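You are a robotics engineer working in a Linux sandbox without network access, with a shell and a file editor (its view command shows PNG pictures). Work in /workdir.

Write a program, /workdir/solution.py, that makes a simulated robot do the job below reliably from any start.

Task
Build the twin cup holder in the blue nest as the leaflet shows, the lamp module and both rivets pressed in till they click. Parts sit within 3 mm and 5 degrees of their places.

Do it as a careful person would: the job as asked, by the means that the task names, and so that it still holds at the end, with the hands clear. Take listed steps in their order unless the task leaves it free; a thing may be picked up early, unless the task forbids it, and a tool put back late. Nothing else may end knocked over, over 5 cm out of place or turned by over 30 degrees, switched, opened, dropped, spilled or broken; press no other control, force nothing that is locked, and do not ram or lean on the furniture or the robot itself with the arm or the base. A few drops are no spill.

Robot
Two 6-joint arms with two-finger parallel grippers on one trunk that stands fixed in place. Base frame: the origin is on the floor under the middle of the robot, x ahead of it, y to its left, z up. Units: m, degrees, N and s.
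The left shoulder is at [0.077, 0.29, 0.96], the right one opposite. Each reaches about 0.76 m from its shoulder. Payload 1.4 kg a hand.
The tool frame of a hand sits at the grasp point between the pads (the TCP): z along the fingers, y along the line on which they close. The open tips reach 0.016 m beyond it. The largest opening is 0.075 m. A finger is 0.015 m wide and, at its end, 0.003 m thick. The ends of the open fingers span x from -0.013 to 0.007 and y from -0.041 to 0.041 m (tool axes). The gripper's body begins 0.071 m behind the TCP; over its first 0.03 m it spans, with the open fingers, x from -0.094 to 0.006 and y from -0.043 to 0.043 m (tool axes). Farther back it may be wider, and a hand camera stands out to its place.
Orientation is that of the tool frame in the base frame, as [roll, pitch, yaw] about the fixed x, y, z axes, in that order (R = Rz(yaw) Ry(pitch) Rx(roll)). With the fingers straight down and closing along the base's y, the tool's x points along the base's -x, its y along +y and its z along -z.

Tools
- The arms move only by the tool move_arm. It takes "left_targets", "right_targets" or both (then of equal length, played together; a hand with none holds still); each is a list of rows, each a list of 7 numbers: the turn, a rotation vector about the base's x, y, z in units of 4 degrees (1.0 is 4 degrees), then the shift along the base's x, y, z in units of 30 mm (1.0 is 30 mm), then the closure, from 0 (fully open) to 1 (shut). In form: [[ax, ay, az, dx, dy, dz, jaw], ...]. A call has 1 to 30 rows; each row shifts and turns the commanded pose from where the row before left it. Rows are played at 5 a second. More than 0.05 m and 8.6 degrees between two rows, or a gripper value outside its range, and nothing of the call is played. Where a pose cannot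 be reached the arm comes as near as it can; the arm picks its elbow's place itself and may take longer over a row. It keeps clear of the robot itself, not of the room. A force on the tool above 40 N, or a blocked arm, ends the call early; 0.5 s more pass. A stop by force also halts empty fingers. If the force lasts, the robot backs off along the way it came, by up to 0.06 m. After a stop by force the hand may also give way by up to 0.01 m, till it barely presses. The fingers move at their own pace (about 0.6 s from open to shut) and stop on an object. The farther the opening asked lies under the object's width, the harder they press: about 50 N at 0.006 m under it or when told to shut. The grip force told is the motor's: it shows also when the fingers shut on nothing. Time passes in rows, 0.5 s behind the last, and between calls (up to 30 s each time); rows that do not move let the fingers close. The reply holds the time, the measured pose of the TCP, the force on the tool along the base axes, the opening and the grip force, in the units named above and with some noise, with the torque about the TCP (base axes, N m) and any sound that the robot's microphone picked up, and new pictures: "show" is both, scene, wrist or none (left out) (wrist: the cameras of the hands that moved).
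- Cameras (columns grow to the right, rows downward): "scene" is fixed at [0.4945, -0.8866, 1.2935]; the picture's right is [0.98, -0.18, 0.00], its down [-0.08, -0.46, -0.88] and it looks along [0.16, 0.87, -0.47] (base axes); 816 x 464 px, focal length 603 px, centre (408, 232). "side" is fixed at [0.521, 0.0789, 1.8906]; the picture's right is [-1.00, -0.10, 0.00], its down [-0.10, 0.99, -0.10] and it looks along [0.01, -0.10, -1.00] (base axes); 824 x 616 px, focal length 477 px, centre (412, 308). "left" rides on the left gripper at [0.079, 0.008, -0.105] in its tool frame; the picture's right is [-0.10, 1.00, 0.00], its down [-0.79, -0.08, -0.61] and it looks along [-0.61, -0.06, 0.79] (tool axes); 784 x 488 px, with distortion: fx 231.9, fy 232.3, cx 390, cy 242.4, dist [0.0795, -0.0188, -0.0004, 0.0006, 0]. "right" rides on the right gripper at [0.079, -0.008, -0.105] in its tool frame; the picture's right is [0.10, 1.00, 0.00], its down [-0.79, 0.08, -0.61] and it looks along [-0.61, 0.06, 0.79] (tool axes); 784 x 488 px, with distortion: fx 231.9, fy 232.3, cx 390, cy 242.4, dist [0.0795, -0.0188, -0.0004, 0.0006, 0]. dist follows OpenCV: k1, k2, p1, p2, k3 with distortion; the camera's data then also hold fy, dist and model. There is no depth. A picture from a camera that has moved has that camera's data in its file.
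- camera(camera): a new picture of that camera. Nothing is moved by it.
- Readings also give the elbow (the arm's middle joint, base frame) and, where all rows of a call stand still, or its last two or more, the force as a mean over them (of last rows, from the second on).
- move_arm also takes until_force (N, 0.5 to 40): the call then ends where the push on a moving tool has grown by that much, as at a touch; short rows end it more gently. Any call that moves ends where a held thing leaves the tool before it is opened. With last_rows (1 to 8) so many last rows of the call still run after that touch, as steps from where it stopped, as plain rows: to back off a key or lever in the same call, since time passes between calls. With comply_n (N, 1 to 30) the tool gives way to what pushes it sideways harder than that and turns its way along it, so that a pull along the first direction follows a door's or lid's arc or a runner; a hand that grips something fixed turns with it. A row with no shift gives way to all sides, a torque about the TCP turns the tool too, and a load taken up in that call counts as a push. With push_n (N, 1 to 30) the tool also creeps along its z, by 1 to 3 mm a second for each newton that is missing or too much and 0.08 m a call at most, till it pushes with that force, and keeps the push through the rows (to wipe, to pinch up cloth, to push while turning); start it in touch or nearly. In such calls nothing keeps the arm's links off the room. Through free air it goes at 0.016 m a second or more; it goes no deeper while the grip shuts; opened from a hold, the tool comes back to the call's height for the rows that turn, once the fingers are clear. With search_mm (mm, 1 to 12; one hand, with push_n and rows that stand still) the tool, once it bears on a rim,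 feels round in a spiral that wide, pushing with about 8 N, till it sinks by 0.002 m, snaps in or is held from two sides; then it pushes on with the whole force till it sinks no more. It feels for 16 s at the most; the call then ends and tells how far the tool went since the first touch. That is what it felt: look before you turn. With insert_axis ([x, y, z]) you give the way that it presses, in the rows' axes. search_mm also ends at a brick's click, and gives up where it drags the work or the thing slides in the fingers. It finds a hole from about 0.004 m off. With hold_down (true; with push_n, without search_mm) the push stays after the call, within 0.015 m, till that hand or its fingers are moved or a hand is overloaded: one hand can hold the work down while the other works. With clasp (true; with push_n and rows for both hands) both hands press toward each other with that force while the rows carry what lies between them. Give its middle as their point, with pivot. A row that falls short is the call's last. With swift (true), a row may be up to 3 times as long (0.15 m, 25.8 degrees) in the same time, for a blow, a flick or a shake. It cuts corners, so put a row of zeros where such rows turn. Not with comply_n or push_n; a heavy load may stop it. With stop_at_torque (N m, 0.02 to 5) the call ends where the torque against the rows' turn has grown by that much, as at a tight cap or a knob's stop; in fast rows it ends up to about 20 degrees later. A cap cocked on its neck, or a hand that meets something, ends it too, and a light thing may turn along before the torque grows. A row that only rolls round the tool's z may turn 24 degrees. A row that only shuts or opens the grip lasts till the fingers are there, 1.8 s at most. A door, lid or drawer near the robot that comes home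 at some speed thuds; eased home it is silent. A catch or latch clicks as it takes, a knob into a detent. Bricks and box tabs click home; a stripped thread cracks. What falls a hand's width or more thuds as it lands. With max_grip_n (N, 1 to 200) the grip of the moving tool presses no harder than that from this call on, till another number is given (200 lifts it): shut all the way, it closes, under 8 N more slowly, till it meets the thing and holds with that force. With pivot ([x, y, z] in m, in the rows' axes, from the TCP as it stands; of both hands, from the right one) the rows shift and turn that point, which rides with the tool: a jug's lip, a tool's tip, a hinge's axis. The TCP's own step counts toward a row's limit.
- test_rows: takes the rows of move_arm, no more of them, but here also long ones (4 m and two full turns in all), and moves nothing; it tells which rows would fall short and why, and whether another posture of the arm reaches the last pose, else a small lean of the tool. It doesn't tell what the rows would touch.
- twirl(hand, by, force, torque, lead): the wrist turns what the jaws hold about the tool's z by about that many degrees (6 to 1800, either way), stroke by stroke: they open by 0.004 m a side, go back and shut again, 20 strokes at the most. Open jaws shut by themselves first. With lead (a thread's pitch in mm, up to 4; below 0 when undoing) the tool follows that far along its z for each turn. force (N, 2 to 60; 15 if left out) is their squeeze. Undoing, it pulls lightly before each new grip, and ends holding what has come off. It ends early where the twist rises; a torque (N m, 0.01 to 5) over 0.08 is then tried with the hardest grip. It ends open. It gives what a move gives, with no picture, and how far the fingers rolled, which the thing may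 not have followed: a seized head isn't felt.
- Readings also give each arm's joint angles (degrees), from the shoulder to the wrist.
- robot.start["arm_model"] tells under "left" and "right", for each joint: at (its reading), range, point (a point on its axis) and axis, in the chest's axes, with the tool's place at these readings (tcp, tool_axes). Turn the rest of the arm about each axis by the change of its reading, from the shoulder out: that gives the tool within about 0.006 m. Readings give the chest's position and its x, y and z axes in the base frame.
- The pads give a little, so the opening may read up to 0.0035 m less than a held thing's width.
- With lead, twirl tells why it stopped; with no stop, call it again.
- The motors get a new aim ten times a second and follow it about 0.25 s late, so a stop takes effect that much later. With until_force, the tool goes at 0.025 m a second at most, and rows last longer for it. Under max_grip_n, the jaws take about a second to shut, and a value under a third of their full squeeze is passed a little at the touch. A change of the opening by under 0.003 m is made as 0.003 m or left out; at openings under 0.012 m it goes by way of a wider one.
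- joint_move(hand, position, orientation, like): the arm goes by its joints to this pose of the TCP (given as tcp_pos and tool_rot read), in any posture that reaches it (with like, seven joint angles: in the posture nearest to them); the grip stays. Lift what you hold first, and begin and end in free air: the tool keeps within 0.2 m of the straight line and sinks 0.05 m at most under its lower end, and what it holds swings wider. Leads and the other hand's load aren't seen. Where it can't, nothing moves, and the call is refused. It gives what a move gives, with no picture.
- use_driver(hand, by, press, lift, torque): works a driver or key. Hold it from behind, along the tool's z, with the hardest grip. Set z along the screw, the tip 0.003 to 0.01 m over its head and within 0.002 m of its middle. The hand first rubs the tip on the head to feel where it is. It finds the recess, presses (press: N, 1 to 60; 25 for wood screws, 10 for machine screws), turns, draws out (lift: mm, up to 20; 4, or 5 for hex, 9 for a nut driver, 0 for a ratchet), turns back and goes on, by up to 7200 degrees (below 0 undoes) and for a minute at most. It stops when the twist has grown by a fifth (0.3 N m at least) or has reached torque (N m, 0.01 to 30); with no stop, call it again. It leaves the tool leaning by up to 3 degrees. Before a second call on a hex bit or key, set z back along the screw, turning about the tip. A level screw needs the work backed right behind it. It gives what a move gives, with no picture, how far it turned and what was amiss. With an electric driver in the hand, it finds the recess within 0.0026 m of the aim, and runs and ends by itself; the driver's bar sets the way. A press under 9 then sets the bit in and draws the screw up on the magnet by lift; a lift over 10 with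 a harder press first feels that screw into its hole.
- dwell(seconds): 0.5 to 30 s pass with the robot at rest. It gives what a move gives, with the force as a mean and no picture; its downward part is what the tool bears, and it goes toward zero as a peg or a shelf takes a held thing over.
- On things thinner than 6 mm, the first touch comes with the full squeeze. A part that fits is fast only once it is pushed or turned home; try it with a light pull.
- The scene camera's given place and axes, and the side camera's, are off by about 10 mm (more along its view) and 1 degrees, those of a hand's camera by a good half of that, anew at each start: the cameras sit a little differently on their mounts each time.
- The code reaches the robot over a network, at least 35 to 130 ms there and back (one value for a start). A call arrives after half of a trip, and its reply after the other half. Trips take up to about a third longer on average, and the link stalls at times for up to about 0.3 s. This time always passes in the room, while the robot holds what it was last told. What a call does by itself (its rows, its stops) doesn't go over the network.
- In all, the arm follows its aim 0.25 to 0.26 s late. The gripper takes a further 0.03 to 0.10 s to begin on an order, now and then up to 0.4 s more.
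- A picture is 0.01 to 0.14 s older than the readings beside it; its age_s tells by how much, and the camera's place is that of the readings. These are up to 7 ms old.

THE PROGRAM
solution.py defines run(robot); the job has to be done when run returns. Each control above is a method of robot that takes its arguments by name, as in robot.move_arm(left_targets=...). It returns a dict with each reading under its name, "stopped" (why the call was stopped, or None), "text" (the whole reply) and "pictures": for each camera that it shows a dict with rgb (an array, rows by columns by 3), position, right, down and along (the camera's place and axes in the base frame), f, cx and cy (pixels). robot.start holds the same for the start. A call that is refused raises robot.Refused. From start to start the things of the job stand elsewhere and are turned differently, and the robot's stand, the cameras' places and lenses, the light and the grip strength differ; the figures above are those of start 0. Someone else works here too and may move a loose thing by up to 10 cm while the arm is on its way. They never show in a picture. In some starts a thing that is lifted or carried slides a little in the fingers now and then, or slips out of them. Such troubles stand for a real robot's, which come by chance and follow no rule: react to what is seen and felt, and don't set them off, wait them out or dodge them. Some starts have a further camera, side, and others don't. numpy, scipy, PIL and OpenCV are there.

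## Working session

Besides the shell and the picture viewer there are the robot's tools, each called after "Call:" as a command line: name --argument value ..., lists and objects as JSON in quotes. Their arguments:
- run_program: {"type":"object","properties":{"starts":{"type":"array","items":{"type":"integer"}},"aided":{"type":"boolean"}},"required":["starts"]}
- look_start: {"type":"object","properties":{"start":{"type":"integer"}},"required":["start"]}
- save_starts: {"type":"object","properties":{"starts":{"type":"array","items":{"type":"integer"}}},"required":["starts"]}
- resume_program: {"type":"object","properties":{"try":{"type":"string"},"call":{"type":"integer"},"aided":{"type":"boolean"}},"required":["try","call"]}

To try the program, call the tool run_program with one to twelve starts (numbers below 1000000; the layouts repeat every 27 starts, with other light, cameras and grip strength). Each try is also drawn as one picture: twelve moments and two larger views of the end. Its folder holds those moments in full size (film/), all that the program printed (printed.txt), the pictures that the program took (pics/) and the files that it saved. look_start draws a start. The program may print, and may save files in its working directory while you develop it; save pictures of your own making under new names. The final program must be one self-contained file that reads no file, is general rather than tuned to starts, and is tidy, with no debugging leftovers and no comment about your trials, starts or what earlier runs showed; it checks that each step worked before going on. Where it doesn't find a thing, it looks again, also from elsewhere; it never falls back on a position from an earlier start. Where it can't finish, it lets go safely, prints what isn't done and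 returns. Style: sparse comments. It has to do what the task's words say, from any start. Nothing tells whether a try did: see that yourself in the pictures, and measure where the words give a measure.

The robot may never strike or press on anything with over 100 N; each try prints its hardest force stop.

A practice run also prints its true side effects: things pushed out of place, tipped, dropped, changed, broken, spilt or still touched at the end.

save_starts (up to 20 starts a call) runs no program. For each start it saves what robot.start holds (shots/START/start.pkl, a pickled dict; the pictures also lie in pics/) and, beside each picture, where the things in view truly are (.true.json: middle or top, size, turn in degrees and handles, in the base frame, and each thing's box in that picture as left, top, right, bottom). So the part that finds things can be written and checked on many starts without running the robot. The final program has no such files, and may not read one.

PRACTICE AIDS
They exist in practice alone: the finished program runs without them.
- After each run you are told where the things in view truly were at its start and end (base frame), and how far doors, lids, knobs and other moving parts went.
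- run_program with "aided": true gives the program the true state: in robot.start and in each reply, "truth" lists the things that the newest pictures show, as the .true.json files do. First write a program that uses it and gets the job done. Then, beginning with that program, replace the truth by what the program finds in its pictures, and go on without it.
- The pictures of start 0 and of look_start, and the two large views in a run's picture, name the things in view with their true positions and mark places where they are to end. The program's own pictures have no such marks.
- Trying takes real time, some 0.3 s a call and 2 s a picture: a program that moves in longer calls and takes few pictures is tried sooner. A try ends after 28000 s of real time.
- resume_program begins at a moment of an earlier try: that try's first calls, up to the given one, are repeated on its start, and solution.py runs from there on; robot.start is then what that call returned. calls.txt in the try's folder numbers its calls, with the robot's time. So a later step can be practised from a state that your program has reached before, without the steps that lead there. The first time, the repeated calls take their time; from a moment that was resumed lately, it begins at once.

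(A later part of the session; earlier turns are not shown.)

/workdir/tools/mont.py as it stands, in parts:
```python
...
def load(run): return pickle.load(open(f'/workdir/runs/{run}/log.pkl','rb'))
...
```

```bash
cd /workdir && cat src/a_geom.py src/c_vision.py
```

```text
import cv2
import numpy as np
from scipy.spatial import ConvexHull
from scipy.spatial.transform import Rotation

MM = 1e-3
DEG = np.pi / 180
UP = np.array([0.0, 0.0, 1.0])


def pose(p=(0, 0, 0), turn=(0, 0, 0)):
    """4x4 pose from a place and a rotation vector in radians."""
    T = np.eye(4)
    T[:3, :3] = Rotation.from_rotvec(turn).as_matrix()
    T[:3, 3] = p
    return T


def place(x=0.0, y=0.0, z=0.0, yaw=0.0):
    """Upright pose from millimetres and degrees."""
    return pose(np.array([x, y, z]) * MM, (0, 0, yaw * DEG))


def inv(T):
    out = np.eye(4)
    out[:3, :3] = T[:3, :3].T
    out[:3, 3] = -T[:3, :3].T @ T[:3, 3]
    return out


def apply(T, points):
    return np.asarray(points) @ T[:3, :3].T + T[:3, 3]


def turn_of(R):
    return Rotation.from_matrix(R[:3, :3]).as_rotvec()


def twist(T):
    return np.r_[T[:3, 3], turn_of(T)]


def yaw_of(T):
    return np.arctan2(T[1, 0], T[0, 0]) / DEG


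def norm(v):
    return np.linalg.norm(v, axis=-1)


def unit(v):
    return v / np.maximum(norm(v), 1e-12)[..., None]


def spread(shift, turn):
    """Covariance of a pose from standard deviations in millimetres and degrees."""
    return np.diag(np.r_[np.broadcast_to(shift, 3) * MM, np.broadcast_to(turn, 3) * DEG] ** 2 + 1e-14)


class Mesh:
    """Coloured triangles of a part, entered in millimetres."""

    def __init__(self):
        self.V, self.F, self.colour, self.at = np.zeros((0, 3)), [], [], np.eye(4)

    def add(self, points, faces, colour):
        self.F += [[i + len(self.V) for i in f] for f in faces]
        self.colour += [colour] * len(faces)
        self.V = np.vstack([self.V, apply(self.at, np.asarray(points, float) * MM)])

    def hull(self, points, colour):
        points = np.asarray(points, float)
        hull = ConvexHull(points)
        a, b, c = points[hull.simplices].transpose(1, 0, 2)
        flipped = (np.cross(b - a, c - a) * hull.equations[:, :3]).sum(1) < 0
        self.add(points, [f[::-1] if k else f for f, k in zip(hull.simplices, flipped)], colour)

    def block(self, levels, colour):
        """Convex solid through rectangles (x0, x1, y0, y1, z)."""
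        self.hull([(x, y, z) for x0, x1, y0, y1, z in levels for x in (x0, x1) for y in (y0, y1)], colour)

    def box(self, x0, x1, y0, y1, z0, z1, colour):
        self.block([(x0, x1, y0, y1, z0), (x0, x1, y0, y1, z1)], colour)

    def loft(self, rings, colour, closed=True):
        """Skin over counter-clockwise rings, listed up the outside and down the inside."""
        m, n = len(rings), len(rings[0])
        faces = []
        for k in range(m):
            for i in range(n if closed else n - 1):
                a, b, c, d = k * n + i, k * n + (i + 1) % n, (k + 1) % m * n + (i + 1) % n, (k + 1) % m * n + i
                faces += [(a, b, c), (a, c, d)]
        if not closed:
            for k in range(1, m - 1):
                faces += [(0, k * n, k * n + n), (n - 1, k * n + 2 * n - 1, k * n + n - 1)]
        self.add(np.vstack(rings), faces, colour)

    def lathe(self, profile, colour, x=0.0, y=0.0, n=20, arc=None):
        a = np.arange(n) * 2 * np.pi / n if arc is None else np.linspace(arc[0], arc[1], n) * DEG
        self.loft([np.c_[x + r * np.cos(a), y + r * np.sin(a), np.full(n, z)] for r, z in profile],
                  colour, arc is None)

    def done(self):
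        """Finds the face normals, and the edges with the normals on either side."""
        F, colour = np.array(self.F), np.array(self.colour, float)
        a, b, c = self.V[F].transpose(1, 0, 2)
        N = np.cross(b - a, c - a)
        keep = norm(N) > 1e-11
        self.F, self.colour, self.N = F[keep], colour[keep], unit(N[keep])
        sides = {}
        for k, f in enumerate(self.F):
            for i in range(3):
                sides.setdefault((min(f[i - 1], f[i]), max(f[i - 1], f[i])), []).append(k)
        edges = np.array([(*e, *ks) for e, ks in sides.items() if len(ks) == 2])
        bend = (self.N[edges[:, 2]] * self.N[edges[:, 3]]).sum(1)
        self.edges, self.sharp = edges[bend < 0.9999], bend[bend < 0.9999] < 0.88
        return self


class Node:
    """A frame that rides on its parent, with its uncertainty and perhaps a shape."""

    def __init__(self, name, parent=None, local=None, cov=None, mesh=None):
        self.name, self.parent, self.mesh, self.cov = name, parent, mesh, cov
        self.local = np.eye(4) if local is None else local

    @property
    def T(self):
        return self.local if self.parent is None else self.parent.T @ self.local

    def rides_on(self, other):
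        return self is other or (self.parent is not None and self.parent.rides_on(other))

    def hang_on(self, parent, cov):
        self.local = self.T if parent is None else inv(parent.T) @ self.T
        self.parent, self.cov = parent, cov


class View:
    """One picture with its lens; `node` is the frame of its camera."""

    def __init__(self, picture, node):
        self.node = node
        self.rgb = picture["rgb"]
        self.image = cv2.GaussianBlur(self.rgb.astype(np.float32), (0, 0), 0.6)
        self.f = np.array([picture["f"], picture.get("fy", picture["f"])], float)
        self.centre = np.array([picture["cx"], picture["cy"]], float) - PIXEL_CENTRE
        self.dist = np.array(picture.get("dist", np.zeros(5)), float)
        self.size = np.array(self.rgb.shape[1::-1])

    def project(self, X):
        """Pixels of points in the camera's frame; far off for those outside the view."""
        x, y = np.moveaxis(X[..., :2] / np.maximum(X[..., 2:], 1e-4), -1, 0)
        k1, k2, p1, p2, k3 = self.dist
        r2 = np.minimum(x * x + y * y, 4.5)
        s = 1 + r2 * (k1 + r2 * (k2 + r2 * k3))
        return np.stack([x * s + 2 * p1 * x * y * (r2 < 4.5) + p2 * (r2 + 2 * x * x) * (r2 < 4.5),
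                         y * s + 2 * p2 * x * y * (r2 < 4.5) + p1 * (r2 + 2 * y * y) * (r2 < 4.5)],
                        -1) * self.f + self.centre

    def slope(self, X):
        """Change of the pixel with the point, as (points, 2, 3)."""
        uv = self.project(X)
        return np.stack([(self.project(X + e) - uv) * 1e6 for e in np.eye(3) * 1e-6], -1)

    def rays(self, uv):
        K = np.array([[self.f[0], 0, self.centre[0]], [0, self.f[1], self.centre[1]], [0, 0, 1]])
        flat = cv2.undistortPoints(np.asarray(uv, float).reshape(-1, 1, 2), K, self.dist)[:, 0]
        return np.c_[flat, np.ones(len(flat))]

    def inside(self, uv, margin=3):
        return ((uv > margin) & (uv < self.size - 1 - margin)).all(-1)

    def colours(self, uv):
        uv = uv.astype(np.float32)
        return cv2.remap(self.image, uv[..., 0], uv[..., 1], cv2.INTER_CUBIC, borderMode=cv2.BORDER_REPLICATE)


class Caster:
    """Casts a camera's rays at the modelled bodies."""

    def __init__(self, view, bodies):
        self.camera = view.node.T
        corners, colours, owners = [], [], []
        for k, body in enumerate(bodies):
            mesh, T = body.mesh, body.T
            tri = apply(inv(self.camera) @ T, mesh.V)[mesh.F]
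            front = (np.linalg.det(tri) < -1e-15) & (tri[:, :, 2].max(1) > 0.005)
            light = SIDE_LIGHT + (1 - SIDE_LIGHT) * np.clip(mesh.N[front] @ T[2, :3], -0.2, 1)
            corners.append(tri[front])
            colours.append(mesh.colour[front] * light[:, None])
            owners.append(np.full(front.sum(), k))
        tri, self.colour, self.owner = np.vstack(corners), np.vstack(colours), np.concatenate(owners)
        self.solve = np.linalg.inv(tri.transpose(0, 2, 1))
        flat = tri[:, :, :2] / np.maximum(tri[:, :, 2:], 1e-4)
        behind = (tri[:, :, 2].min(1) < 0.005)[:, None]
        self.low, self.high = np.where(behind, -9, flat.min(1)), np.where(behind, 9, flat.max(1))

    def __call__(self, rays):
        """Depth, expected colour and body index (-1 for none) along each ray."""
        rays = rays / rays[:, 2:]
        nearness, face = np.zeros(len(rays)), np.full(len(rays), -1)
        cell = np.floor(rays[:, :2] * 6).astype(int) @ [1000, 1]
        for c in np.unique(cell):
            i = np.flatnonzero(cell == c)
            near = np.flatnonzero(((self.low <= rays[i, :2].max(0)) & (self.high >= rays[i, :2].min(0))).all(1))
            if len(near):
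                a, b, c = (rays[i] @ self.solve[near, k].T for k in range(3))
                w = (a + b + c) * ((a >= 0) & (b >= 0) & (c >= 0))
                nearness[i] = w.max(1)
                face[i] = np.where(nearness[i] > 0, near[w.argmax(1)], -1)
        way = rays @ self.camera[:3, :3].T
        reach = (TABLE_Z - self.camera[2, 3]) / np.minimum(way[:, 2], -1e-6)
        colour = np.where((reach * norm(way) < 2.0)[:, None], WOOD, WALL).astype(float)
        face[(nearness * reach < 1) & (reach > 0)] = -1
        colour[face >= 0] = self.colour[face[face >= 0]]
        return 1 / np.maximum(nearness, 1e-3), colour, np.where(face >= 0, self.owner[face], -1)


class Outline:
    """Points on the visible edges of the wanted bodies, with the colours expected on both sides."""

    def __init__(self, view, bodies, wanted, gap=3.0):
        self.view, self.bodies = view, wanted
        to_camera = inv(view.node.T)
        found = []
        for k, body in enumerate(wanted):
            mesh, T = body.mesh, to_camera @ body.T
            V, N = apply(T, mesh.V), mesh.N @ T[:3, :3].T
            a, b, f, g = mesh.edges.T
            one, two = (N[f] * V[a]).sum(1) < 0, (N[g] * V[a]).sum(1) < 0
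            use = np.flatnonzero((one != two) | (one & mesh.sharp))
            a, b = a[use], b[use]
            span = norm(np.cross(unit(V[a]), unit(V[b]))) + 2.0 * ((V[a] * V[b]).sum(1) < 0)
            count = np.floor(span * view.f[0] * 1.2 / gap + 0.6).astype(int)
            edge = np.repeat(np.arange(len(a)), count)
            t = ((np.arange(len(edge)) - np.repeat(np.cumsum(count) - count, count) + 0.5) / count[edge])[:, None]
            a, b = a[edge], b[edge]
            found.append(np.c_[V[a] * (1 - t) + V[b] * t, unit(V[b] - V[a]), mesh.V[a] * (1 - t) + mesh.V[b] * t,
                               np.full(len(a), k), a, b, t])
        found = np.vstack(found)
        found = found[(found[:, 2] > 0.015) & view.inside(view.project(found[:, :3]))]
        cast = Caster(view, bodies)
        found = found[cast(found[:, :3])[0] > found[:, 2] - 0.4 * MM]
        X = found[:, :3]
        slope = view.slope(X)
        along = unit(np.einsum("nij,nj->ni", slope, found[:, 3:6]))
        normal = np.c_[-along[:, 1], along[:, 0]]
        step = np.c_[np.linalg.solve(slope[:, :, :2], normal[:, :, None])[:, :, 0], np.zeros(len(X))]
        far_a, near_a, near_b, far_b = np.split(cast(np.vstack([X + s * step for s in (-2.2, -0.6, 0.6, 2.2)]))[1], 4)
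        contrast = norm(near_b - near_a)
        crowded = (norm(far_a - near_a) + norm(far_b - near_b)) / np.maximum(contrast, 1)
        keep = contrast > 0.2 * np.maximum(norm(near_a), norm(near_b))
        self.point, self.body, self.source = found[keep, 6:9], found[keep, 9].astype(int), found[keep, 10:]
        self.normal, self.before, self.after = normal[keep], near_a[keep], near_b[keep]
        self.trust = 1 / (1 + 2 * crowded[keep] ** 2)

    def world(self):
        T = np.array([body.T for body in self.bodies])[self.body]
        return np.einsum("nij,nj->ni", T[:, :3, :3], self.point) + T[:, :3, 3]

    def pixels(self):
        return self.view.project(apply(inv(self.view.node.T), self.world()))

    def response(self, offsets):
        """How well each offset along the normals looks like the expected edge (0 to 1), and the gradient there."""
        line = self.pixels()[:, None] + self.normal[:, None] * offsets[None, :, None]
        side = (self.normal[:, ::-1] * [0.7, -0.7])[:, None]
        profile = (self.view.colours(line + side) + self.view.colours(line - side)) / 2
        n = max(1, int(round(1.5 / (offsets[1] - offsets[0]))))
        padded = np.pad(profile, ((0, 0), (n, n), (0, 0)), mode="edge")
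        before, after = padded[:, :-2 * n], padded[:, 2 * n:]
        expected = unit(self.after - self.before)[:, None]
        rise = ((after - before) * expected).sum(-1)
        level = np.maximum(norm(after), norm(before)) + 12
        wanted = norm(self.after - self.before) / (np.maximum(norm(self.after), norm(self.before)) + 12)
        strength = np.clip(rise / level / (0.5 * wanted[:, None]), 0, 1)
        hue = sum(norm(seen / (norm(seen)[..., None] + 25) - (due / (norm(due)[:, None] + 25))[:, None]
                       * (norm(seen) / (norm(seen) + 25) * (norm(due)[:, None] + 25) / norm(due)[:, None])[..., None])
                  ** 2 for seen, due in ((before, self.before), (after, self.after)))
        gradient = np.gradient((profile * expected).sum(-1), axis=1)
        return strength * (rise / (norm(after - before) + 1)).clip(0) ** 2 / (1 + hue / 0.04), gradient

    def match(self, reach):
        """Looks along the normals for the edges; sets where each was seen and its weight."""
        if not len(self.point):
            self.seen, self.quality, self.offset = np.zeros((0, 2)), np.zeros(0), np.zeros(0)
            return
        offsets = np.arange(-reach - 2, reach + 2.01, 0.5)
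        score, g = self.response(offsets)
        peak = np.zeros(g.shape, bool)
        peak[:, 1:-1] = (g[:, 1:-1] > g[:, :-2]) & (g[:, 1:-1] >= g[:, 2:])
        score = score * (peak & (np.abs(offsets) <= reach))
        rows = np.arange(len(g))
        best = (score * np.exp(-(offsets / reach) ** 2)).argmax(1).clip(1, len(offsets) - 2)
        a, b, c = g[rows, best - 1], g[rows, best], g[rows, best + 1]
        self.offset = offsets[best] + 0.25 * ((a - c) / np.minimum(a - 2 * b + c, -1e-6)).clip(-1, 1)
        self.seen = self.pixels() + self.normal * self.offset[:, None]
        self.quality = np.where(score[rows, best] > 0.15, score[rows, best], 0)

    def residual(self):
        return ((self.seen - self.pixels()) * self.normal).sum(1)

    def jacobian(self, free):
        camera, X = self.view.node.T, self.world()
        push = np.einsum("ni,nij->nj", self.normal, self.view.slope(apply(inv(camera), X))) @ camera[:3, :3].T
        columns = []
        for node in free:
            sign = np.array([float(body.rides_on(node)) for body in self.bodies])[self.body]
            T = node.T
            columns.append(np.c_[push @ T[:3, :3], np.cross(X - T[:3, 3], push) @ T[:3, :3]]
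                           * (sign - self.view.node.rides_on(node))[:, None])
        return np.hstack(columns)

    def agreement(self, body):
        """Count of the body's expected edge points, and of those that were seen in place."""
        mine = self.body == self.bodies.index(body)
        hit = (self.quality > 0.2) & (np.abs(self.residual()) < 1.0)
        return self.trust[mine].sum(), self.trust[mine & hit].sum()


def refine(shots, bodies, free, means, reaches=(8, 5, 3, 2, 1.5)):
    """Moves the free nodes till the outlines lie on the pictures' edges.

    shots lists (view, wanted bodies); means are the nodes' prior poses. Returns outlines and covariance.
    """
    prior = np.zeros((6 * len(free),) * 2)
    for k, node in enumerate(free):
        prior[6 * k:6 * k + 6, 6 * k:6 * k + 6] = np.linalg.inv(node.cov)
    outlines, drawn = [None] * len(shots), [None] * len(shots)
    for reach in reaches:
        for k, (view, wanted) in enumerate(shots):
            if drawn[k] is None or (len(drawn[k]) and np.percentile(norm(outlines[k].pixels() - drawn[k]), 95) > 1.5):
                outlines[k] = Outline(view, bodies, wanted)
                drawn[k] = outlines[k].pixels()
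            outlines[k].match(reach)
        for _ in range(3):
            H = prior.copy()
            g = -prior @ np.concatenate([twist(inv(mean) @ node.local) for node, mean in zip(free, means)])
            for outline in outlines:
                J, r = outline.jacobian(free), outline.residual()
                scale = 0.3 * reach
                w = outline.quality * outline.trust / (1 + (r / scale) ** 2) ** 2 / (EDGE_NOISE ** 2 + 0.3 * scale ** 2)
                H += J.T @ (J * w[:, None])
                g += J.T @ (w * r)
            for node, step in zip(free, np.linalg.solve(H, g).reshape(-1, 6)):
                node.local = node.local @ pose(step[:3], step[3:])
    return outlines, np.linalg.inv(H)


def sweep(shots, bodies, node, trials, blur=2):
    """Sets the node to that of the trial offsets (poses in its own frame) at which most edges fit."""
    scores = np.zeros(len(trials))
    start = node.T
    moves = start @ np.array(trials) @ inv(start)
    total = 1e-9
    for view, wanted in shots:
        outline = Outline(view, bodies, wanted, gap=5.0)
        if not len(outline.point):
            continue
        X, here, to_camera = outline.world(), outline.pixels(), inv(view.node.T)
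        sign = np.array([float(body.rides_on(node)) for body in wanted])[outline.body] - view.node.rides_on(node)
        use = np.flatnonzero(sign != 0)
        use = use[::len(use) // 500 + 1]
        if not len(use):
            continue
        relative = to_camera @ (np.linalg.inv(moves) if view.node.rides_on(node) else moves)
        uv = view.project(np.einsum("kij,nj->kni", relative[:, :3, :3], X[use]) + relative[:, None, :3, 3])
        normal, expected = outline.normal[use], unit(outline.after - outline.before)[use]
        soft = cv2.GaussianBlur(view.image, (0, 0), blur)
        before, after = (cv2.remap(soft, *np.moveaxis((uv + s * normal).astype(np.float32), -1, 0), cv2.INTER_LINEAR)
                         for s in (-blur, blur))
        rise = ((after - before) * expected).sum(-1)
        fit = np.tanh(4 * rise / (np.maximum(norm(after), norm(before)) + 20)) * np.abs(rise) / (norm(after - before) + 1)
        scores += (fit * view.inside(uv)) @ outline.trust[use]
        total += outline.trust[use].sum()
    node.local = node.local @ trials[scores.argmax()]
    return scores.max() / total


def grid(**axes):
    """Trial poses over the named axes (x, y, z in mm; roll, pitch, yaw in degrees), each as (limit, step)."""
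    values = [np.arange(-axes[k][0], axes[k][0] + 1e-6, axes[k][1]) if k in axes else [0.0]
              for k in ("x", "y", "z", "roll", "pitch", "yaw")]
    values = np.stack(np.meshgrid(*values), -1).reshape(-1, 6)
    trials = np.tile(np.eye(4), (len(values), 1, 1))
    trials[:, :3, :3], trials[:, :3, 3] = Rotation.from_rotvec(values[:, 3:] * DEG).as_matrix(), values[:, :3] * MM
    return trials
```

```bash
cd /workdir && cat dev/pmodels.py tools/dv.py tools/cam.py tools/mont.py dev/kin.py dev/base0.py dev/base2.py
```

```text
# parametric models for measuring
TABLE_Z=0.74; PIXEL_CENTRE=0.5; SIDE_LIGHT=0.42; EDGE_NOISE=1.0
WOOD=(200,160,115); WALL=(100,88,78)
BLACK=(42,42,44); TRAY=(128,136,124); BLUE=(20,70,160); WHITE=(220,212,208); GREY=(140,135,136); ORANGE=(200,85,45); GREEN=(60,140,70); MAT=(100,96,96); GRIP=(60,55,50)
P=dict(hc=55,hri=39,hro=42,hz=55,hfloor=3,px=58,pw=13.2,pt=2.2,pz=15,win=7.5,wz=28,bx=47,bw=13.5,bz=30,sx=9,sy=5,sz=43,
 ox=38,orr=7,ori=4,oz=64,qx=36,qy=95,qr=4.5,qz=64,qz0=30,pinr=2.5,pinz=73,
 tx0=-245,tx1=68,ty=135,
 fw=10,ft=4.8,fz=43.5,fc=1.5,nw=5,nx=17.2,nz0=12,nz1=22,nz2=25,nz3=37,nx3=9,fz0=-10.3,
 lx=14,ly=8.5,lz=9.5,rr=42,rri=38,rz0=7,rz1=16,vr=8,vz=10,vc=1,
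 mr=37.5,mz=3,mx=22,mt=2.2,mw=8,mh=24,
 ax=61,ay=119,ar=20,ah=38.5,ahc=55,az0=7,az1=15,ac=1.5,aox=38,aor=4,
 nr=42.5,nc=1.5,nd=8,ncc=55)
def housing(P):
    g=type('G',(),P);m=Mesh();half=np.degrees(np.arcsin(g.win/g.hri))
    for s in(0,180):
        for a in(90,210,330):
            m.at=place(yaw=s)@place(y=g.hc,yaw=a)
            m.lathe([(g.hro,g.wz),(g.hro,g.hz),(g.hri,g.hz),(g.hri,g.wz)],BLACK,n=13,arc=(half,120-half))
            m.box(g.px-g.pt,g.px,-g.pw,g.pw,g.pz,g.hz,BLACK)
            for k in(-1,1): m.box(g.hri-0.5,g.px,k*(g.pw-g.pt),k*g.pw,g.pz,g.hz,BLACK)
            m.box(g.hri+1,g.px,-g.pw,g.pw,g.pz,g.pz+2,BLACK)
        m.at=place(yaw=s)
        m.lathe([(0,0),(g.hro,0),(g.hro,g.wz),(g.hri,g.wz),(g.hri,g.hfloor),(0,g.hfloor)],BLACK,y=g.hc,n=42)
        m.box(g.sx,g.bx,-g.bw,g.bw,g.bz,g.hz,BLACK)
        m.box(-g.sx,g.sx,g.sy,g.bw,g.bz,g.hz,BLACK)
        m.lathe([(g.orr,g.hz),(g.orr,g.oz),(g.ori,g.oz),(g.ori,g.hz)],BLACK,x=g.ox,n=16)
        for k in(-1,1): m.lathe([(0,g.qz0),(g.qr,g.qz0),(g.qr,g.qz),(0,g.qz)],BLACK,x=k*g.qx,y=g.qy,n=14)
        m.lathe([(0,g.qz),(g.pinr,g.qz),(g.pinr,g.pinz-1.5),(g.pinr-1.2,g.pinz),(0,g.pinz)],BLACK,x=-g.qx,y=g.qy,n=14)
    m.box(-g.sx,g.sx,-g.sy,g.sy,g.bz,g.sz,BLACK)
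    return m.done()
def tray(P):
    g=type('G',(),P);m=Mesh();m.box(g.tx0,g.tx1,-g.ty,g.ty,-22,0,TRAY);return m.done()
def finger(P):
    g=type('G',(),P);m=Mesh();c=g.fc
    m.block([(-g.ft+c,g.ft-c,-g.fw+c,g.fw-c,0),(-g.ft,g.ft,-g.fw,g.fw,c),(-g.ft,g.ft,-g.fw,g.fw,g.fz-c),(-g.ft+c,g.ft-c,-g.fw+c,g.fw-c,g.fz)],GREY)
    m.hull([(-x,y,z) for y in(-g.nw,g.nw) for x,z in((g.ft,g.nz0),(g.nx,g.nz1),(g.nx,g.nz2),(g.nx3,g.nz3),(g.ft,g.nz3+.01))],ORANGE)
    return m.done()
def lamp(P):
    g=type('G',(),P);m=Mesh();m.box(-g.lx,g.lx,-g.ly,g.ly,0,g.lz,GREEN);return m.done()
def ring(P):
    g=type('G',(),P);m=Mesh();m.lathe([(g.rr,g.rz0),(g.rr,g.rz1),(g.rri,g.rz1),(g.rri,g.rz0)],WHITE,n=48);return m.done()
def rivet(P):
    g=type('G',(),P);m=Mesh();m.lathe([(0,0),(g.vr,0),(g.vr,g.vz-g.vc),(g.vr-g.vc,g.vz),(0,g.vz)],BLACK);return m.done()
def mat(P):
    g=type('G',(),P);m=Mesh();m.lathe([(0,0),(g.mr,0),(g.mr,g.mz),(0,g.mz)],MAT,n=48);m.box(g.mx-g.mt,g.mx+g.mt,-g.mw,g.mw,g.mz,g.mh,MAT);return m.done()
def half_outline(hx,hy,r,c):
    a=np.linspace(0,90,7)*DEG
    pts=[(x,0) for x in np.linspace(-hx,hx,12)[:-1]]+[(hx,y) for y in np.linspace(0,hy-r,8)[:-1]]
    pts+=list(zip(hx-r+r*np.cos(a),hy-r+r*np.sin(a)))+[(x,hy) for x in np.linspace(hx-r,r-hx,8)[1:-1]]+list(zip(r-hx-r*np.sin(a),hy-r+r*np.cos(a)))+[(-hx,y) for y in np.linspace(hy-r,0,8)[1:-1]]
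    pts=np.array(pts);b=np.arctan2(pts[0,1]-c,pts[0,0])+np.arange(len(pts))*2*np.pi/len(pts)
    return (lambda z:np.c_[pts,np.full(len(pts),z)]),(lambda r,z:np.c_[r*np.cos(b),c+r*np.sin(b),np.full(len(b),z)])
def plate(P):
    g=type('G',(),P);m=Mesh();o,h=half_outline(g.ax,g.ay,g.ar,g.ahc)
    for s in(0,180):
        m.at=place(yaw=s)
        m.loft([o(g.az0),o(g.az1),h(g.ah+g.ac,g.az1),h(g.ah,g.az1-g.ac),h(g.ah,g.az0)],WHITE)
        m.lathe([(0,g.az1),(g.aor,g.az1),(g.aor,g.az1+.05),(0,g.az1+.05)],(80,80,80),x=g.aox,n=14)
    return m.done()
def nest(P):
    g=type('G',(),P);m=Mesh();o,h=half_outline(62,125,0.01,g.ncc)
    for s in(0,180):
        m.at=place(yaw=s)
        m.loft([o(0),o(18),h(g.nr+g.nc,18),h(g.nr,18-g.nc),h(g.nr,18-g.nd),h(0,18-g.nd),h(0,0)],BLUE)
    return m.done()
import sys; sys.path.insert(0,'/workdir/tools')
from cam import *
import time
for f in('src/a_geom.py','dev/pmodels.py','src/c_vision.py'): exec(open('/workdir/'+f).read())
def camT(p):
    T=np.eye(4);u,_,v=np.linalg.svd(camR(p));T[:3,:3]=u@v;T[:3,3]=p['position'];return T
def draw(view,outl,k=2,g=0.6,crop=None):
    im=cv2.resize(gam(np.ascontiguousarray(view.rgb[:,:,::-1]),g),None,fx=k,fy=k,interpolation=cv2.INTER_CUBIC)
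    for o in outl:
        uv=o.pixels();ok=(o.quality>0.2)&(np.abs(o.residual())<1) if hasattr(o,'quality') else np.zeros(len(uv),bool)
        for (u,v),q in zip(uv,ok): cv2.circle(im,(int((u+.5)*k*16-8),int((v+.5)*k*16-8)),12 if k<3 else 20,(0,255,0) if q else (0,0,255),-1,cv2.LINE_AA,4)
    if crop: im=im[crop[1]*k:crop[3]*k,crop[0]*k:crop[2]*k]
    return im
def kit(P,side,T):
    tr=Node('tray',None,T,spread((5,5,0),(0,0,1)),tray(P));B=[tr];tr.gen=tray
    def add(gen,x,y,z=0):
        n=Node(gen.__name__,tr,place(x,y,z),None,gen(P));n.gen=gen;B.append(n)
    add(housing if side=='left' else plate,0,0)
    add(ring,-134,-24);add(rivet,-134,-110);add(mat,-134,87)
    for y in(-20,35,90): add(finger,-220,y,-10.3)
    if side=='right': add(lamp,-220,-85)
    return B
def ba(shots,P,keys,sig,reaches,verbose=True,extra=()):
    """shots: (view,bodies,wanted,camera mean). Fits cameras + params (+extra nodes)."""
    P0=dict(P);allb=list({id(b):b for s in shots for b in s[1]}.values())
    nodes=[];means=[]
    for s in shots:
        if s[3] is not None and s[0].node not in nodes: nodes.append(s[0].node);means.append(s[3])
    for n,m in extra: nodes.append(n);means.append(m)
    nk=len(keys)
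    for reach in reaches:
        gens={b.gen for b in allb if hasattr(b,'gen')};M={g:g(P) for g in gens}
        dV={g:np.zeros((nk,)+M[g].V.shape) for g in gens}
        for k,key in enumerate(keys):
            for g in gens:
                if key in g.__code__.co_names:
                    Q=dict(P);Q[key]+=.01;dV[g][k]=(g(Q).V-M[g].V)/.01
        for b in allb:
            if hasattr(b,'gen'): b.mesh=M[b.gen]
        D=[];outs=[]
        for v,B,W,mean in shots:
            o=Outline(v,B,W,gap=2.5);o.match(reach);outs.append(o)
            c=v.node.T;X=o.world()
            push=np.einsum("ni,nij->nj",o.normal,v.slope(apply(inv(c),X)))@c[:3,:3].T
            Jp=np.zeros((len(X),nk))
            for bi,b in enumerate(W):
                if not hasattr(b,'gen'): continue
                m=o.body==bi;a_,b_,t=o.source[m].T;d=dV[b.gen][:,a_.astype(int)]*(1-t)[:,None]+dV[b.gen][:,b_.astype(int)]*t[:,None]
                Jp[m]=np.einsum('knj,nj->nk',d,push[m]@b.T[:3,:3])
            rel=[i for i,n in enumerate(nodes) if v.node.rides_on(n) or any(b.rides_on(n) for b in W)]
            idx=np.r_[np.arange(nk),*[nk+6*i+np.arange(6) for i in rel]]
            D.append((idx,np.c_[Jp,o.jacobian([nodes[i] for i in rel])],o.residual(),o.quality*o.trust))
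        n=nk+6*len(nodes);H0=np.zeros((n,n));e0=np.zeros(n)
        H0[:nk,:nk]=np.eye(nk)/sig**2;e0[:nk]=[P[k]-P0[k] for k in keys]
        for i,(nd,m) in enumerate(zip(nodes,means)):
            s=slice(nk+6*i,nk+6*i+6);H0[s,s]=np.linalg.inv(nd.cov);e0[s]=twist(inv(m)@nd.local)
        x=np.zeros(n)
        for it in range(6):
            H=H0.copy();g=-H0@e0
            for idx,J,r,q in D:
                w=q/(1+((r-J@x[idx])/(0.35*reach))**2)**(1 if reach>3 else 2)
                H[np.ix_(idx,idx)]+=J.T@(J*w[:,None]);g[idx]+=J.T@(w*r)
            x=np.linalg.solve(H,g)
        for k,key in enumerate(keys): P[key]+=x[k]
        for i,nd in enumerate(nodes): s=x[nk+6*i:nk+6*i+6];nd.local=nd.local@pose(s[:3],s[3:])
        r=np.concatenate([d[2][d[3]>.15] for d in D]);print(reach,'median',np.median(abs(r)).round(3),len(r),flush=True)
    sd=np.sqrt(np.diag(np.linalg.inv(H)))
    print(', '.join(f'{k}={P[k]:.2f}'+('?' if s>.3 else '') for k,s in zip(keys,sd)))
    return outs
import sys; sys.path.insert(0,'/workdir/tools'); sys.path.insert(0,'/workdir/dev')
from mont import *
from scipy.spatial.transform import Rotation as Rot
np.set_printoptions(precision=4,suppress=True,linewidth=160)
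def proj(p,X):
    d=X-p['position']; x=d@p['right'];y=d@p['down'];z=d@p['along']
    z=np.where(z<1e-3,np.nan,z)
    x/=z;y/=z
    if 'dist' in p:
        k1,k2,p1,p2,k3=p['dist'];r2=x*x+y*y;s=1+k1*r2+k2*r2*r2
        x,y=np.where(r2<4.5,x*s+2*p1*x*y+p2*(r2+2*x*x),np.nan),y*s+p1*(r2+2*y*y)+2*p2*x*y
    return np.nan_to_num(np.stack([p['f']*x+p['cx'],p.get('fy',p['f'])*y+p['cy']],-1),nan=-100).astype(np.float32)
def gam(im,g=0.55): return (255*(im/255.)**g).astype(np.uint8)
def zoom(rgb,x0,y0,w,h,k,g=0.55,grid=20):
    im=cv2.resize(gam(np.ascontiguousarray(rgb[y0:y0+h,x0:x0+w,::-1]),g),None,fx=k,fy=k,interpolation=cv2.INTER_CUBIC)
    if grid:
      for x in range(-(-x0//grid)*grid,x0+w,grid):
        X=int((x-x0+.5)*k);cv2.line(im,(X,0),(X,8),(0,255,255));cv2.putText(im,str(x),(X-12,20),0,.4,(0,255,255))
        for y in range(-(-y0//grid)*grid,y0+h,grid): cv2.circle(im,(X,int((y-y0+.5)*k)),1,(0,255,255),-1)
      for y in range(-(-y0//grid)*grid,y0+h,grid):
        Y=int((y-y0+.5)*k);cv2.putText(im,str(y),(0,Y+4),0,.4,(0,255,255))
    return im
def rays(p,uv):
    K=np.array([[p['f'],0,p['cx']],[0,p.get('fy',p['f']),p['cy']],[0,0,1]])
    n=cv2.undistortPointsIter(np.array(uv,float).reshape(-1,1,2),K,np.array(p.get('dist',np.zeros(5))),None,None,(1,50,0))[:,0]
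    return np.c_[n,np.ones(len(n))]
def camR(p): return np.array([p['right'],p['down'],p['along']]).T
import pickle, cv2, numpy as np, sys
def load(run): return pickle.load(open(f'/workdir/runs/{run}/log.pkl','rb'))
def mont(ims,cols,w=None):
    if w: ims=[cv2.resize(i,(w,int(w*ims[0].shape[0]/ims[0].shape[1])),interpolation=cv2.INTER_AREA if w<i.shape[1] else cv2.INTER_CUBIC) for i in ims]
    ims=list(ims)
    while len(ims)%cols: ims.append(np.zeros_like(ims[0]))
    return np.vstack([np.hstack(ims[i:i+cols]) for i in range(0,len(ims),cols)])
if __name__=='__main__':
    L=load(sys.argv[1]); idx=eval(sys.argv[2]) if len(sys.argv)>2 else range(len(L))
    cols=int(sys.argv[3]) if len(sys.argv)>3 else 3
    w=int(sys.argv[4]) if len(sys.argv)>4 else 600
    g=float(sys.argv[5]) if len(sys.argv)>5 else 1
    ims=[]
    for i in idx:
        im=np.ascontiguousarray(L[i]['pic']['rgb'][:,:,::-1])
        im=(255*(im/255.)**g).astype(np.uint8)
        cv2.putText(im,f"{i} {L[i]['tag']}",(5,im.shape[0]-10),0,0.7,(0,255,255),2); ims.append(im)
    cv2.imwrite('/workdir/v/m.png',mont(ims,cols,w))
import numpy as np
from scipy.spatial.transform import Rotation as Rot
class Arm:
    def __init__(s,model,chest=(0,0,0.96)):
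        k=[0,1,3,4,5,6]
        s.q0=np.array(model['at'])[k]; s.rng=np.array(model['range'])[k]
        s.pt=np.array(model['point'])[k]+chest; s.ax=np.array(model['axis'])[k]
        s.ax/=np.linalg.norm(s.ax,axis=1)[:,None]
        s.p0=np.array(model['tcp'])+chest
        u,_,v=np.linalg.svd(np.array(model['tool_axes']).T); s.R0=u@v
    def fk(s,q,jac=False):
        R=np.eye(3);t=np.zeros(3);P=[];A=[]
        Rs=Rot.from_rotvec(s.ax*np.radians(q-s.q0)[:,None]).as_matrix()
        for i in range(6):
            P.append(R@s.pt[i]+t);A.append(R@s.ax[i])
            t=t+R@(s.pt[i]-Rs[i]@s.pt[i]);R=R@Rs[i]
        p=R@s.p0+t;Rt=R@s.R0
        if not jac: return p,Rt
        P=np.array(P);A=np.array(A)
        return p,Rt,np.vstack([np.cross(A,p-P).T,A.T]),P
    def ik(s,p,R,q=None):
        if q is None: q=s.q0.copy()
        q=np.array(q,float)
        lo=s.rng[:,0].copy();hi=s.rng[:,1];lo[2]=16
        for it in range(60):
            pp,RR,J,_=s.fk(q,True)
            e=np.r_[p-pp,0.2*Rot.from_matrix(R@RR.T).as_rotvec()]
            if np.linalg.norm(e)<1e-5: break
            J=J*np.array([1,1,1,.2,.2,.2])[:,None]
            d=np.degrees(J.T@np.linalg.solve(J@J.T+1e-5*np.eye(6),e))
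            d*=min(1,20/np.abs(d).max())
            q=np.clip(q+d,lo,hi)
        return q,np.linalg.norm(e)
import numpy as np, pickle, os, time
from scipy.spatial.transform import Rotation as Rot
def Rm(rpy): return Rot.from_euler('xyz', rpy, degrees=True).as_matrix()
def rv(v): return Rot.from_rotvec(np.radians(v)).as_matrix()
def down(yaw=0,pitch=0,roll=0):
    # pitch>0: fingers point away from the robot
    return rv([0,0,yaw])@rv([0,-pitch,0])@rv([roll,0,0])@np.diag([-1.,1,-1])
class B:
    def __init__(s,robot):
        s.r=robot; s.last=dict(robot.start); s.jaw={'left':0.,'right':0.}; s.log=[]
    def pose(s,h): return np.array(s.last[h+'_tcp_pos']),Rm(s.last[h+'_tool_rot'])
    def call(s,name,**k):
        o=getattr(s.r,name)(**k); s.last.update(o); return o
    def rel(s,h,dp=(0,0,0),dr=(0,0,0),n=None,jaw=None,hold=0,step=0.03,**k):
        dp=np.array(dp,float);dr=np.array(dr,float)
        if jaw is not None: s.jaw[h]=jaw
        if n is None: n=int(max(1,np.ceil(np.linalg.norm(dp)/step),np.ceil(np.linalg.norm(dr)/6)))
        rows=[list(dr/4/n)+list(dp/0.03/n)+[s.jaw[h]]]*n+[[0]*6+[s.jaw[h]]]*hold
        rows=[[float(x) for x in r] for r in rows]
        while rows:
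            o=s.call('move_arm',**{h+'_targets':rows[:30]},**k); rows=rows[30:]
        return o
    def go(s,h,p,R,**k):
        p0,R0=s.pose(h)
        return s.rel(h,np.array(p)-p0,np.degrees(Rot.from_matrix(R@R0.T).as_rotvec()),**k)
    def snap(s,c,tag=''):
        o=s.call('camera',camera=c)
        s.log.append(dict(tag=tag,cam=c,pic=o['pictures'][c],read={k:v for k,v in s.last.items() if k not in('pictures',)}))
        return o['pictures'][c]
    def save(s): pickle.dump(s.log,open('log.pkl','wb'))
class J(B1):
    """joint-space commanding with tracked command"""
    def __init__(s,robot):
        B1.__init__(s,robot); s.cmd={h:list(s.pose(h)) for h in s.arm}; s.rec=[]; s.qc={h:s.q(h) for h in s.arm}
    def qf(s,h):
        A=s.arm[h];q=s.q(h);p,R=s.pose(h)
        pp,RR,Jm,_=A.fk(q,True)
        W=np.r_[[1/1e-4]*3,[1/np.radians(.04)]*3]
        e=np.r_[p-pp,Rot.from_matrix(R@RR.T).as_rotvec()]*W
        M=np.vstack([Jm*W[:,None]*np.pi/180,np.eye(6)/.04])
        return q+np.linalg.lstsq(M,np.r_[e,np.zeros(6)],rcond=None)[0]
    def rows(s,h,qs,hold=0):
        rows=[];cmd=s.cmd[h]
        for q in qs:
            p,R=s.arm[h].fk(q)
            rows.append([float(x) for x in list(np.degrees(Rot.from_matrix(R@cmd[1].T).as_rotvec())/4)+list((p-cmd[0])/0.03)+[s.jaw[h]]])
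            cmd[0],cmd[1]=p,R
        s.qc[h]=np.array(qs[-1])
        return rows+[[0.]*6+[s.jaw[h]]]*hold
    def send(s,h,qs,hold=0,tag='',**k):
        rows=s.rows(h,qs,hold)
        while rows:
            o=s.call('move_arm',**{h+'_targets':rows[:30]},**k);rows=rows[30:]
        s.rec.append(dict(h=h,tag=tag,qs=np.array(qs),q=s.qf(h),read={k:v for k,v in o.items() if k not in('pictures','text','truth')}))
        if o['stopped']:
            print('STOP',o['stopped']); s.cmd[h]=list(s.pose(h)); s.qc[h]=s.qf(h)
        return o
    def line(s,h,q1,n=None,**k):
        q0=s.qc[h]
        n=n or int(max(2,np.abs(q1-q0).max()/4))
        return s.send(h,[q0+(q1-q0)*t for t in np.linspace(0,1,n+1)[1:]],**k)
```

```bash
cd /workdir && cat dev/ex6.py tools/fit2.py && python3 -c "
import pickle
P,_=pickle.load(open('dev/ba1.pkl','rb'));print({k:round(v,2) for k,v in P.items()})" && python3 tools/mont.py 008_start0 "[0,2,4,10,11,12,15,21,22]" 3 660 0.6
```

```text
def run(robot):
    b=J(robot);np.set_printoptions(precision=2,suppress=True,linewidth=150)
    def to(h,p,R,**k):
        q,e=b.arm[h].ik(np.array(p,float),R,b.qc[h])
        if e>1e-3: print('ik',p,e)
        return b.line(h,q,**k)
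    for h,s in(('right',-1),('left',1)):
        to(h,[0.44,0.03+0.03*s,0.83],down(-15*s,8),hold=1)
        for j in(0,.35,.6,.85,1):
            b.jaw[h]=j;b.send(h,[b.qc[h]],hold=4);b.snap(h,f'jaw {b.last[h+"_finger_gap"]}')
        b.jaw[h]=0.5
        to(h,[0.35,0.3*s,0.95],down(0,10))
    # cross views
    to('right',[0.46,-0.02,0.84],down(0,20),hold=1)
    for p,R in(([0.44,0.075,0.93],down(-70,0)),([0.47,0.05,0.86],down(-90,20)),([0.40,0.07,0.83],down(-50,20))):
        to('left',p,R,hold=2);b.snap('left','cross')
    to('left',[0.35,0.3,0.95],down(0,10));b.snap('side');b.snap('scene')
    # backlash test in front of the nest/housing
    h='right';to(h,[0.5,-0.3,0.9],down(0,25));to(h,[0.5,-0.27,0.82],down(0,25),hold=1);q1=b.qc[h].copy()
    for sg in([1,0,0,0,1,1],[-1,0,0,0,-1,-1],[0,1,1,1,0,0],[0,-1,-1,-1,0,0],[1,0,0,0,-1,1],[-1,0,0,0,1,-1]):
        sg=np.array(sg);b.send(h,[q1-sg*a for a in(1.5,2.5,2.5,1.5,.6,0)],hold=1);b.snap(h,'lash')
    to(h,[0.45,-0.27,0.92],down(0,25))
    # drag
    b.jaw[h]=1
    to(h,[0.60,-0.03,0.85],down(22,50));to(h,[0.62,-0.025,0.80],down(22,50),hold=1);b.snap(h,'nest')
    o=to(h,[0.62,-0.025,0.745],down(22,50),n=10,hold=1);print(o['right_tcp_pos'],o['right_ft_force']);b.snap(h,'nest')
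    for x in(0.59,0.56,0.53,0.5):
        o=to(h,[x,-0.025,0.745],down(22,48),n=5);print(o['right_tcp_pos'],o['right_ft_force'],[t['centre'] for t in o.get('truth',[]) if 'nest' in t['name']])
    b.snap('scene')
    to(h,[0.5,-0.025,0.85],down(22,48))
    b.save()
from dv import *
L=load('005_start11')
P.update(tx0=-256,ty=137,qx=39,qy=97,tx1=66,nz3=35.5,nz1=21,nz2=24)
KL=kit(P,'left',place(576,273,762,-8));KR=kit(P,'right',place(597,-303,762,1))
S=[]
for i,T in pickle.load(open('/tmp/cams.pkl','rb')):
    l=L[i];K=KL if l['cam']=='left' else KR
    n=Node('cam',None,T,spread(10,4));v=View(l['pic'],n);mean=camT(l['pic']);v.size[1]=212;v.i=i
    if i in(15,17,20,21,22,30):
        n.local=mean@pose((.003,.004,.005),(-.02,-.015,.03))
        s=sweep([(v,K)],K,n,grid(roll=(5,1),pitch=(5,1),yaw=(4,2)),3)
        s=sweep([(v,K)],K,n,grid(x=(8,4),y=(8,4),z=(8,4),roll=(2,1),pitch=(2,1)),2)
    o,C=refine([(v,K)],K,[n],[mean],(8,6,4))
    S.append((v,K,K,mean))
keys=[k for k in P if k not in('nr','nc','nd','ncc','fz0','pinz')]
outs=ba(S,P,keys,3,(8,6,5,4,4,3,3,2,2,1.5))
pickle.dump((P,[(s[0].i,s[0].node.local) for s in S]),open('/tmp/ba.pkl','wb'))
ims=[draw(s[0],[o],1,crop=(100,0,700,215)) for s,o in zip(S,outs)]
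cv2.imwrite('/workdir/v/m.png',mont([ims[i] for i in (0,1,2,9,10,11,13,14,15,16,17,18,19,20,21,25,26,27,28,29,30)],3))
{'hc': np.float64(56.09), 'hri': np.float64(39.14), 'hro': np.float64(42.68), 'hz': np.float64(57.73), 'hfloor': np.float64(3.85), 'px': np.float64(56.86), 'pw': np.float64(13.37), 'pt': np.float64(2.79), 'pz': np.float64(20.79), 'win': np.float64(6.45), 'wz': np.float64(29.79), 'bx': np.float64(46.93), 'bw': np.float64(13.9), 'bz': np.float64(40.01), 'sx': np.float64(9.35), 'sy': np.float64(5.33), 'sz': np.float64(45.14), 'ox': np.float64(38.16), 'orr': np.float64(6.84), 'ori': np.float64(3.23), 'oz': np.float64(67.13), 'qx': np.float64(43.06), 'qy': np.float64(97.17), 'qr': np.float64(4.92), 'qz': np.float64(67.32), 'qz0': np.float64(30.61), 'pinr': np.float64(2.41), 'pinz': 73, 'tx0': np.float64(-251.97), 'tx1': np.float64(63.85), 'ty': np.float64(130.04), 'fw': np.float64(9.97), 'ft': np.float64(5.06), 'fz': np.float64(44.16), 'fc': np.float64(1.63), 'nw': np.float64(5.4), 'nx': np.float64(17.14), 'nz0': np.float64(7.98), 'nz1': np.float64(21.71), 'nz2': np.float64(21.78), 'nz3': np.float64(32.0), 'nx3': np.float64(9.2), 'fz0': -10.3, 'lx': np.float64(13.84), 'ly': np.float64(8.78), 'lz': np.float64(9.43), 'rr': np.float64(42.65), 'rri': np.float64(38.95), 'rz0': np.float64(7.48), 'rz1': np.float64(15.78), 'vr': np.float64(7.96), 'vz': np.float64(10.18), 'vc': np.float64(1.07), 'mr': np.float64(37.48), 'mz': np.float64(4.12), 'mx': np.float64(22.46), 'mt': np.float64(2.19), 'mw': np.float64(7.52), 'mh': np.float64(23.39), 'ax': np.float64(61.07), 'ay': np.float64(119.06), 'ar': np.float64(20.45), 'ah': np.float64(39.51), 'ahc': np.float64(56.01), 'az0': np.float64(0.4), 'az1': np.float64(14.99), 'ac': np.float64(1.13), 'aox': np.float64(38.05), 'aor':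 np.float64(4.75), 'nr': 42.5, 'nc': 1.5, 'nd': 8, 'ncc': 55}
```

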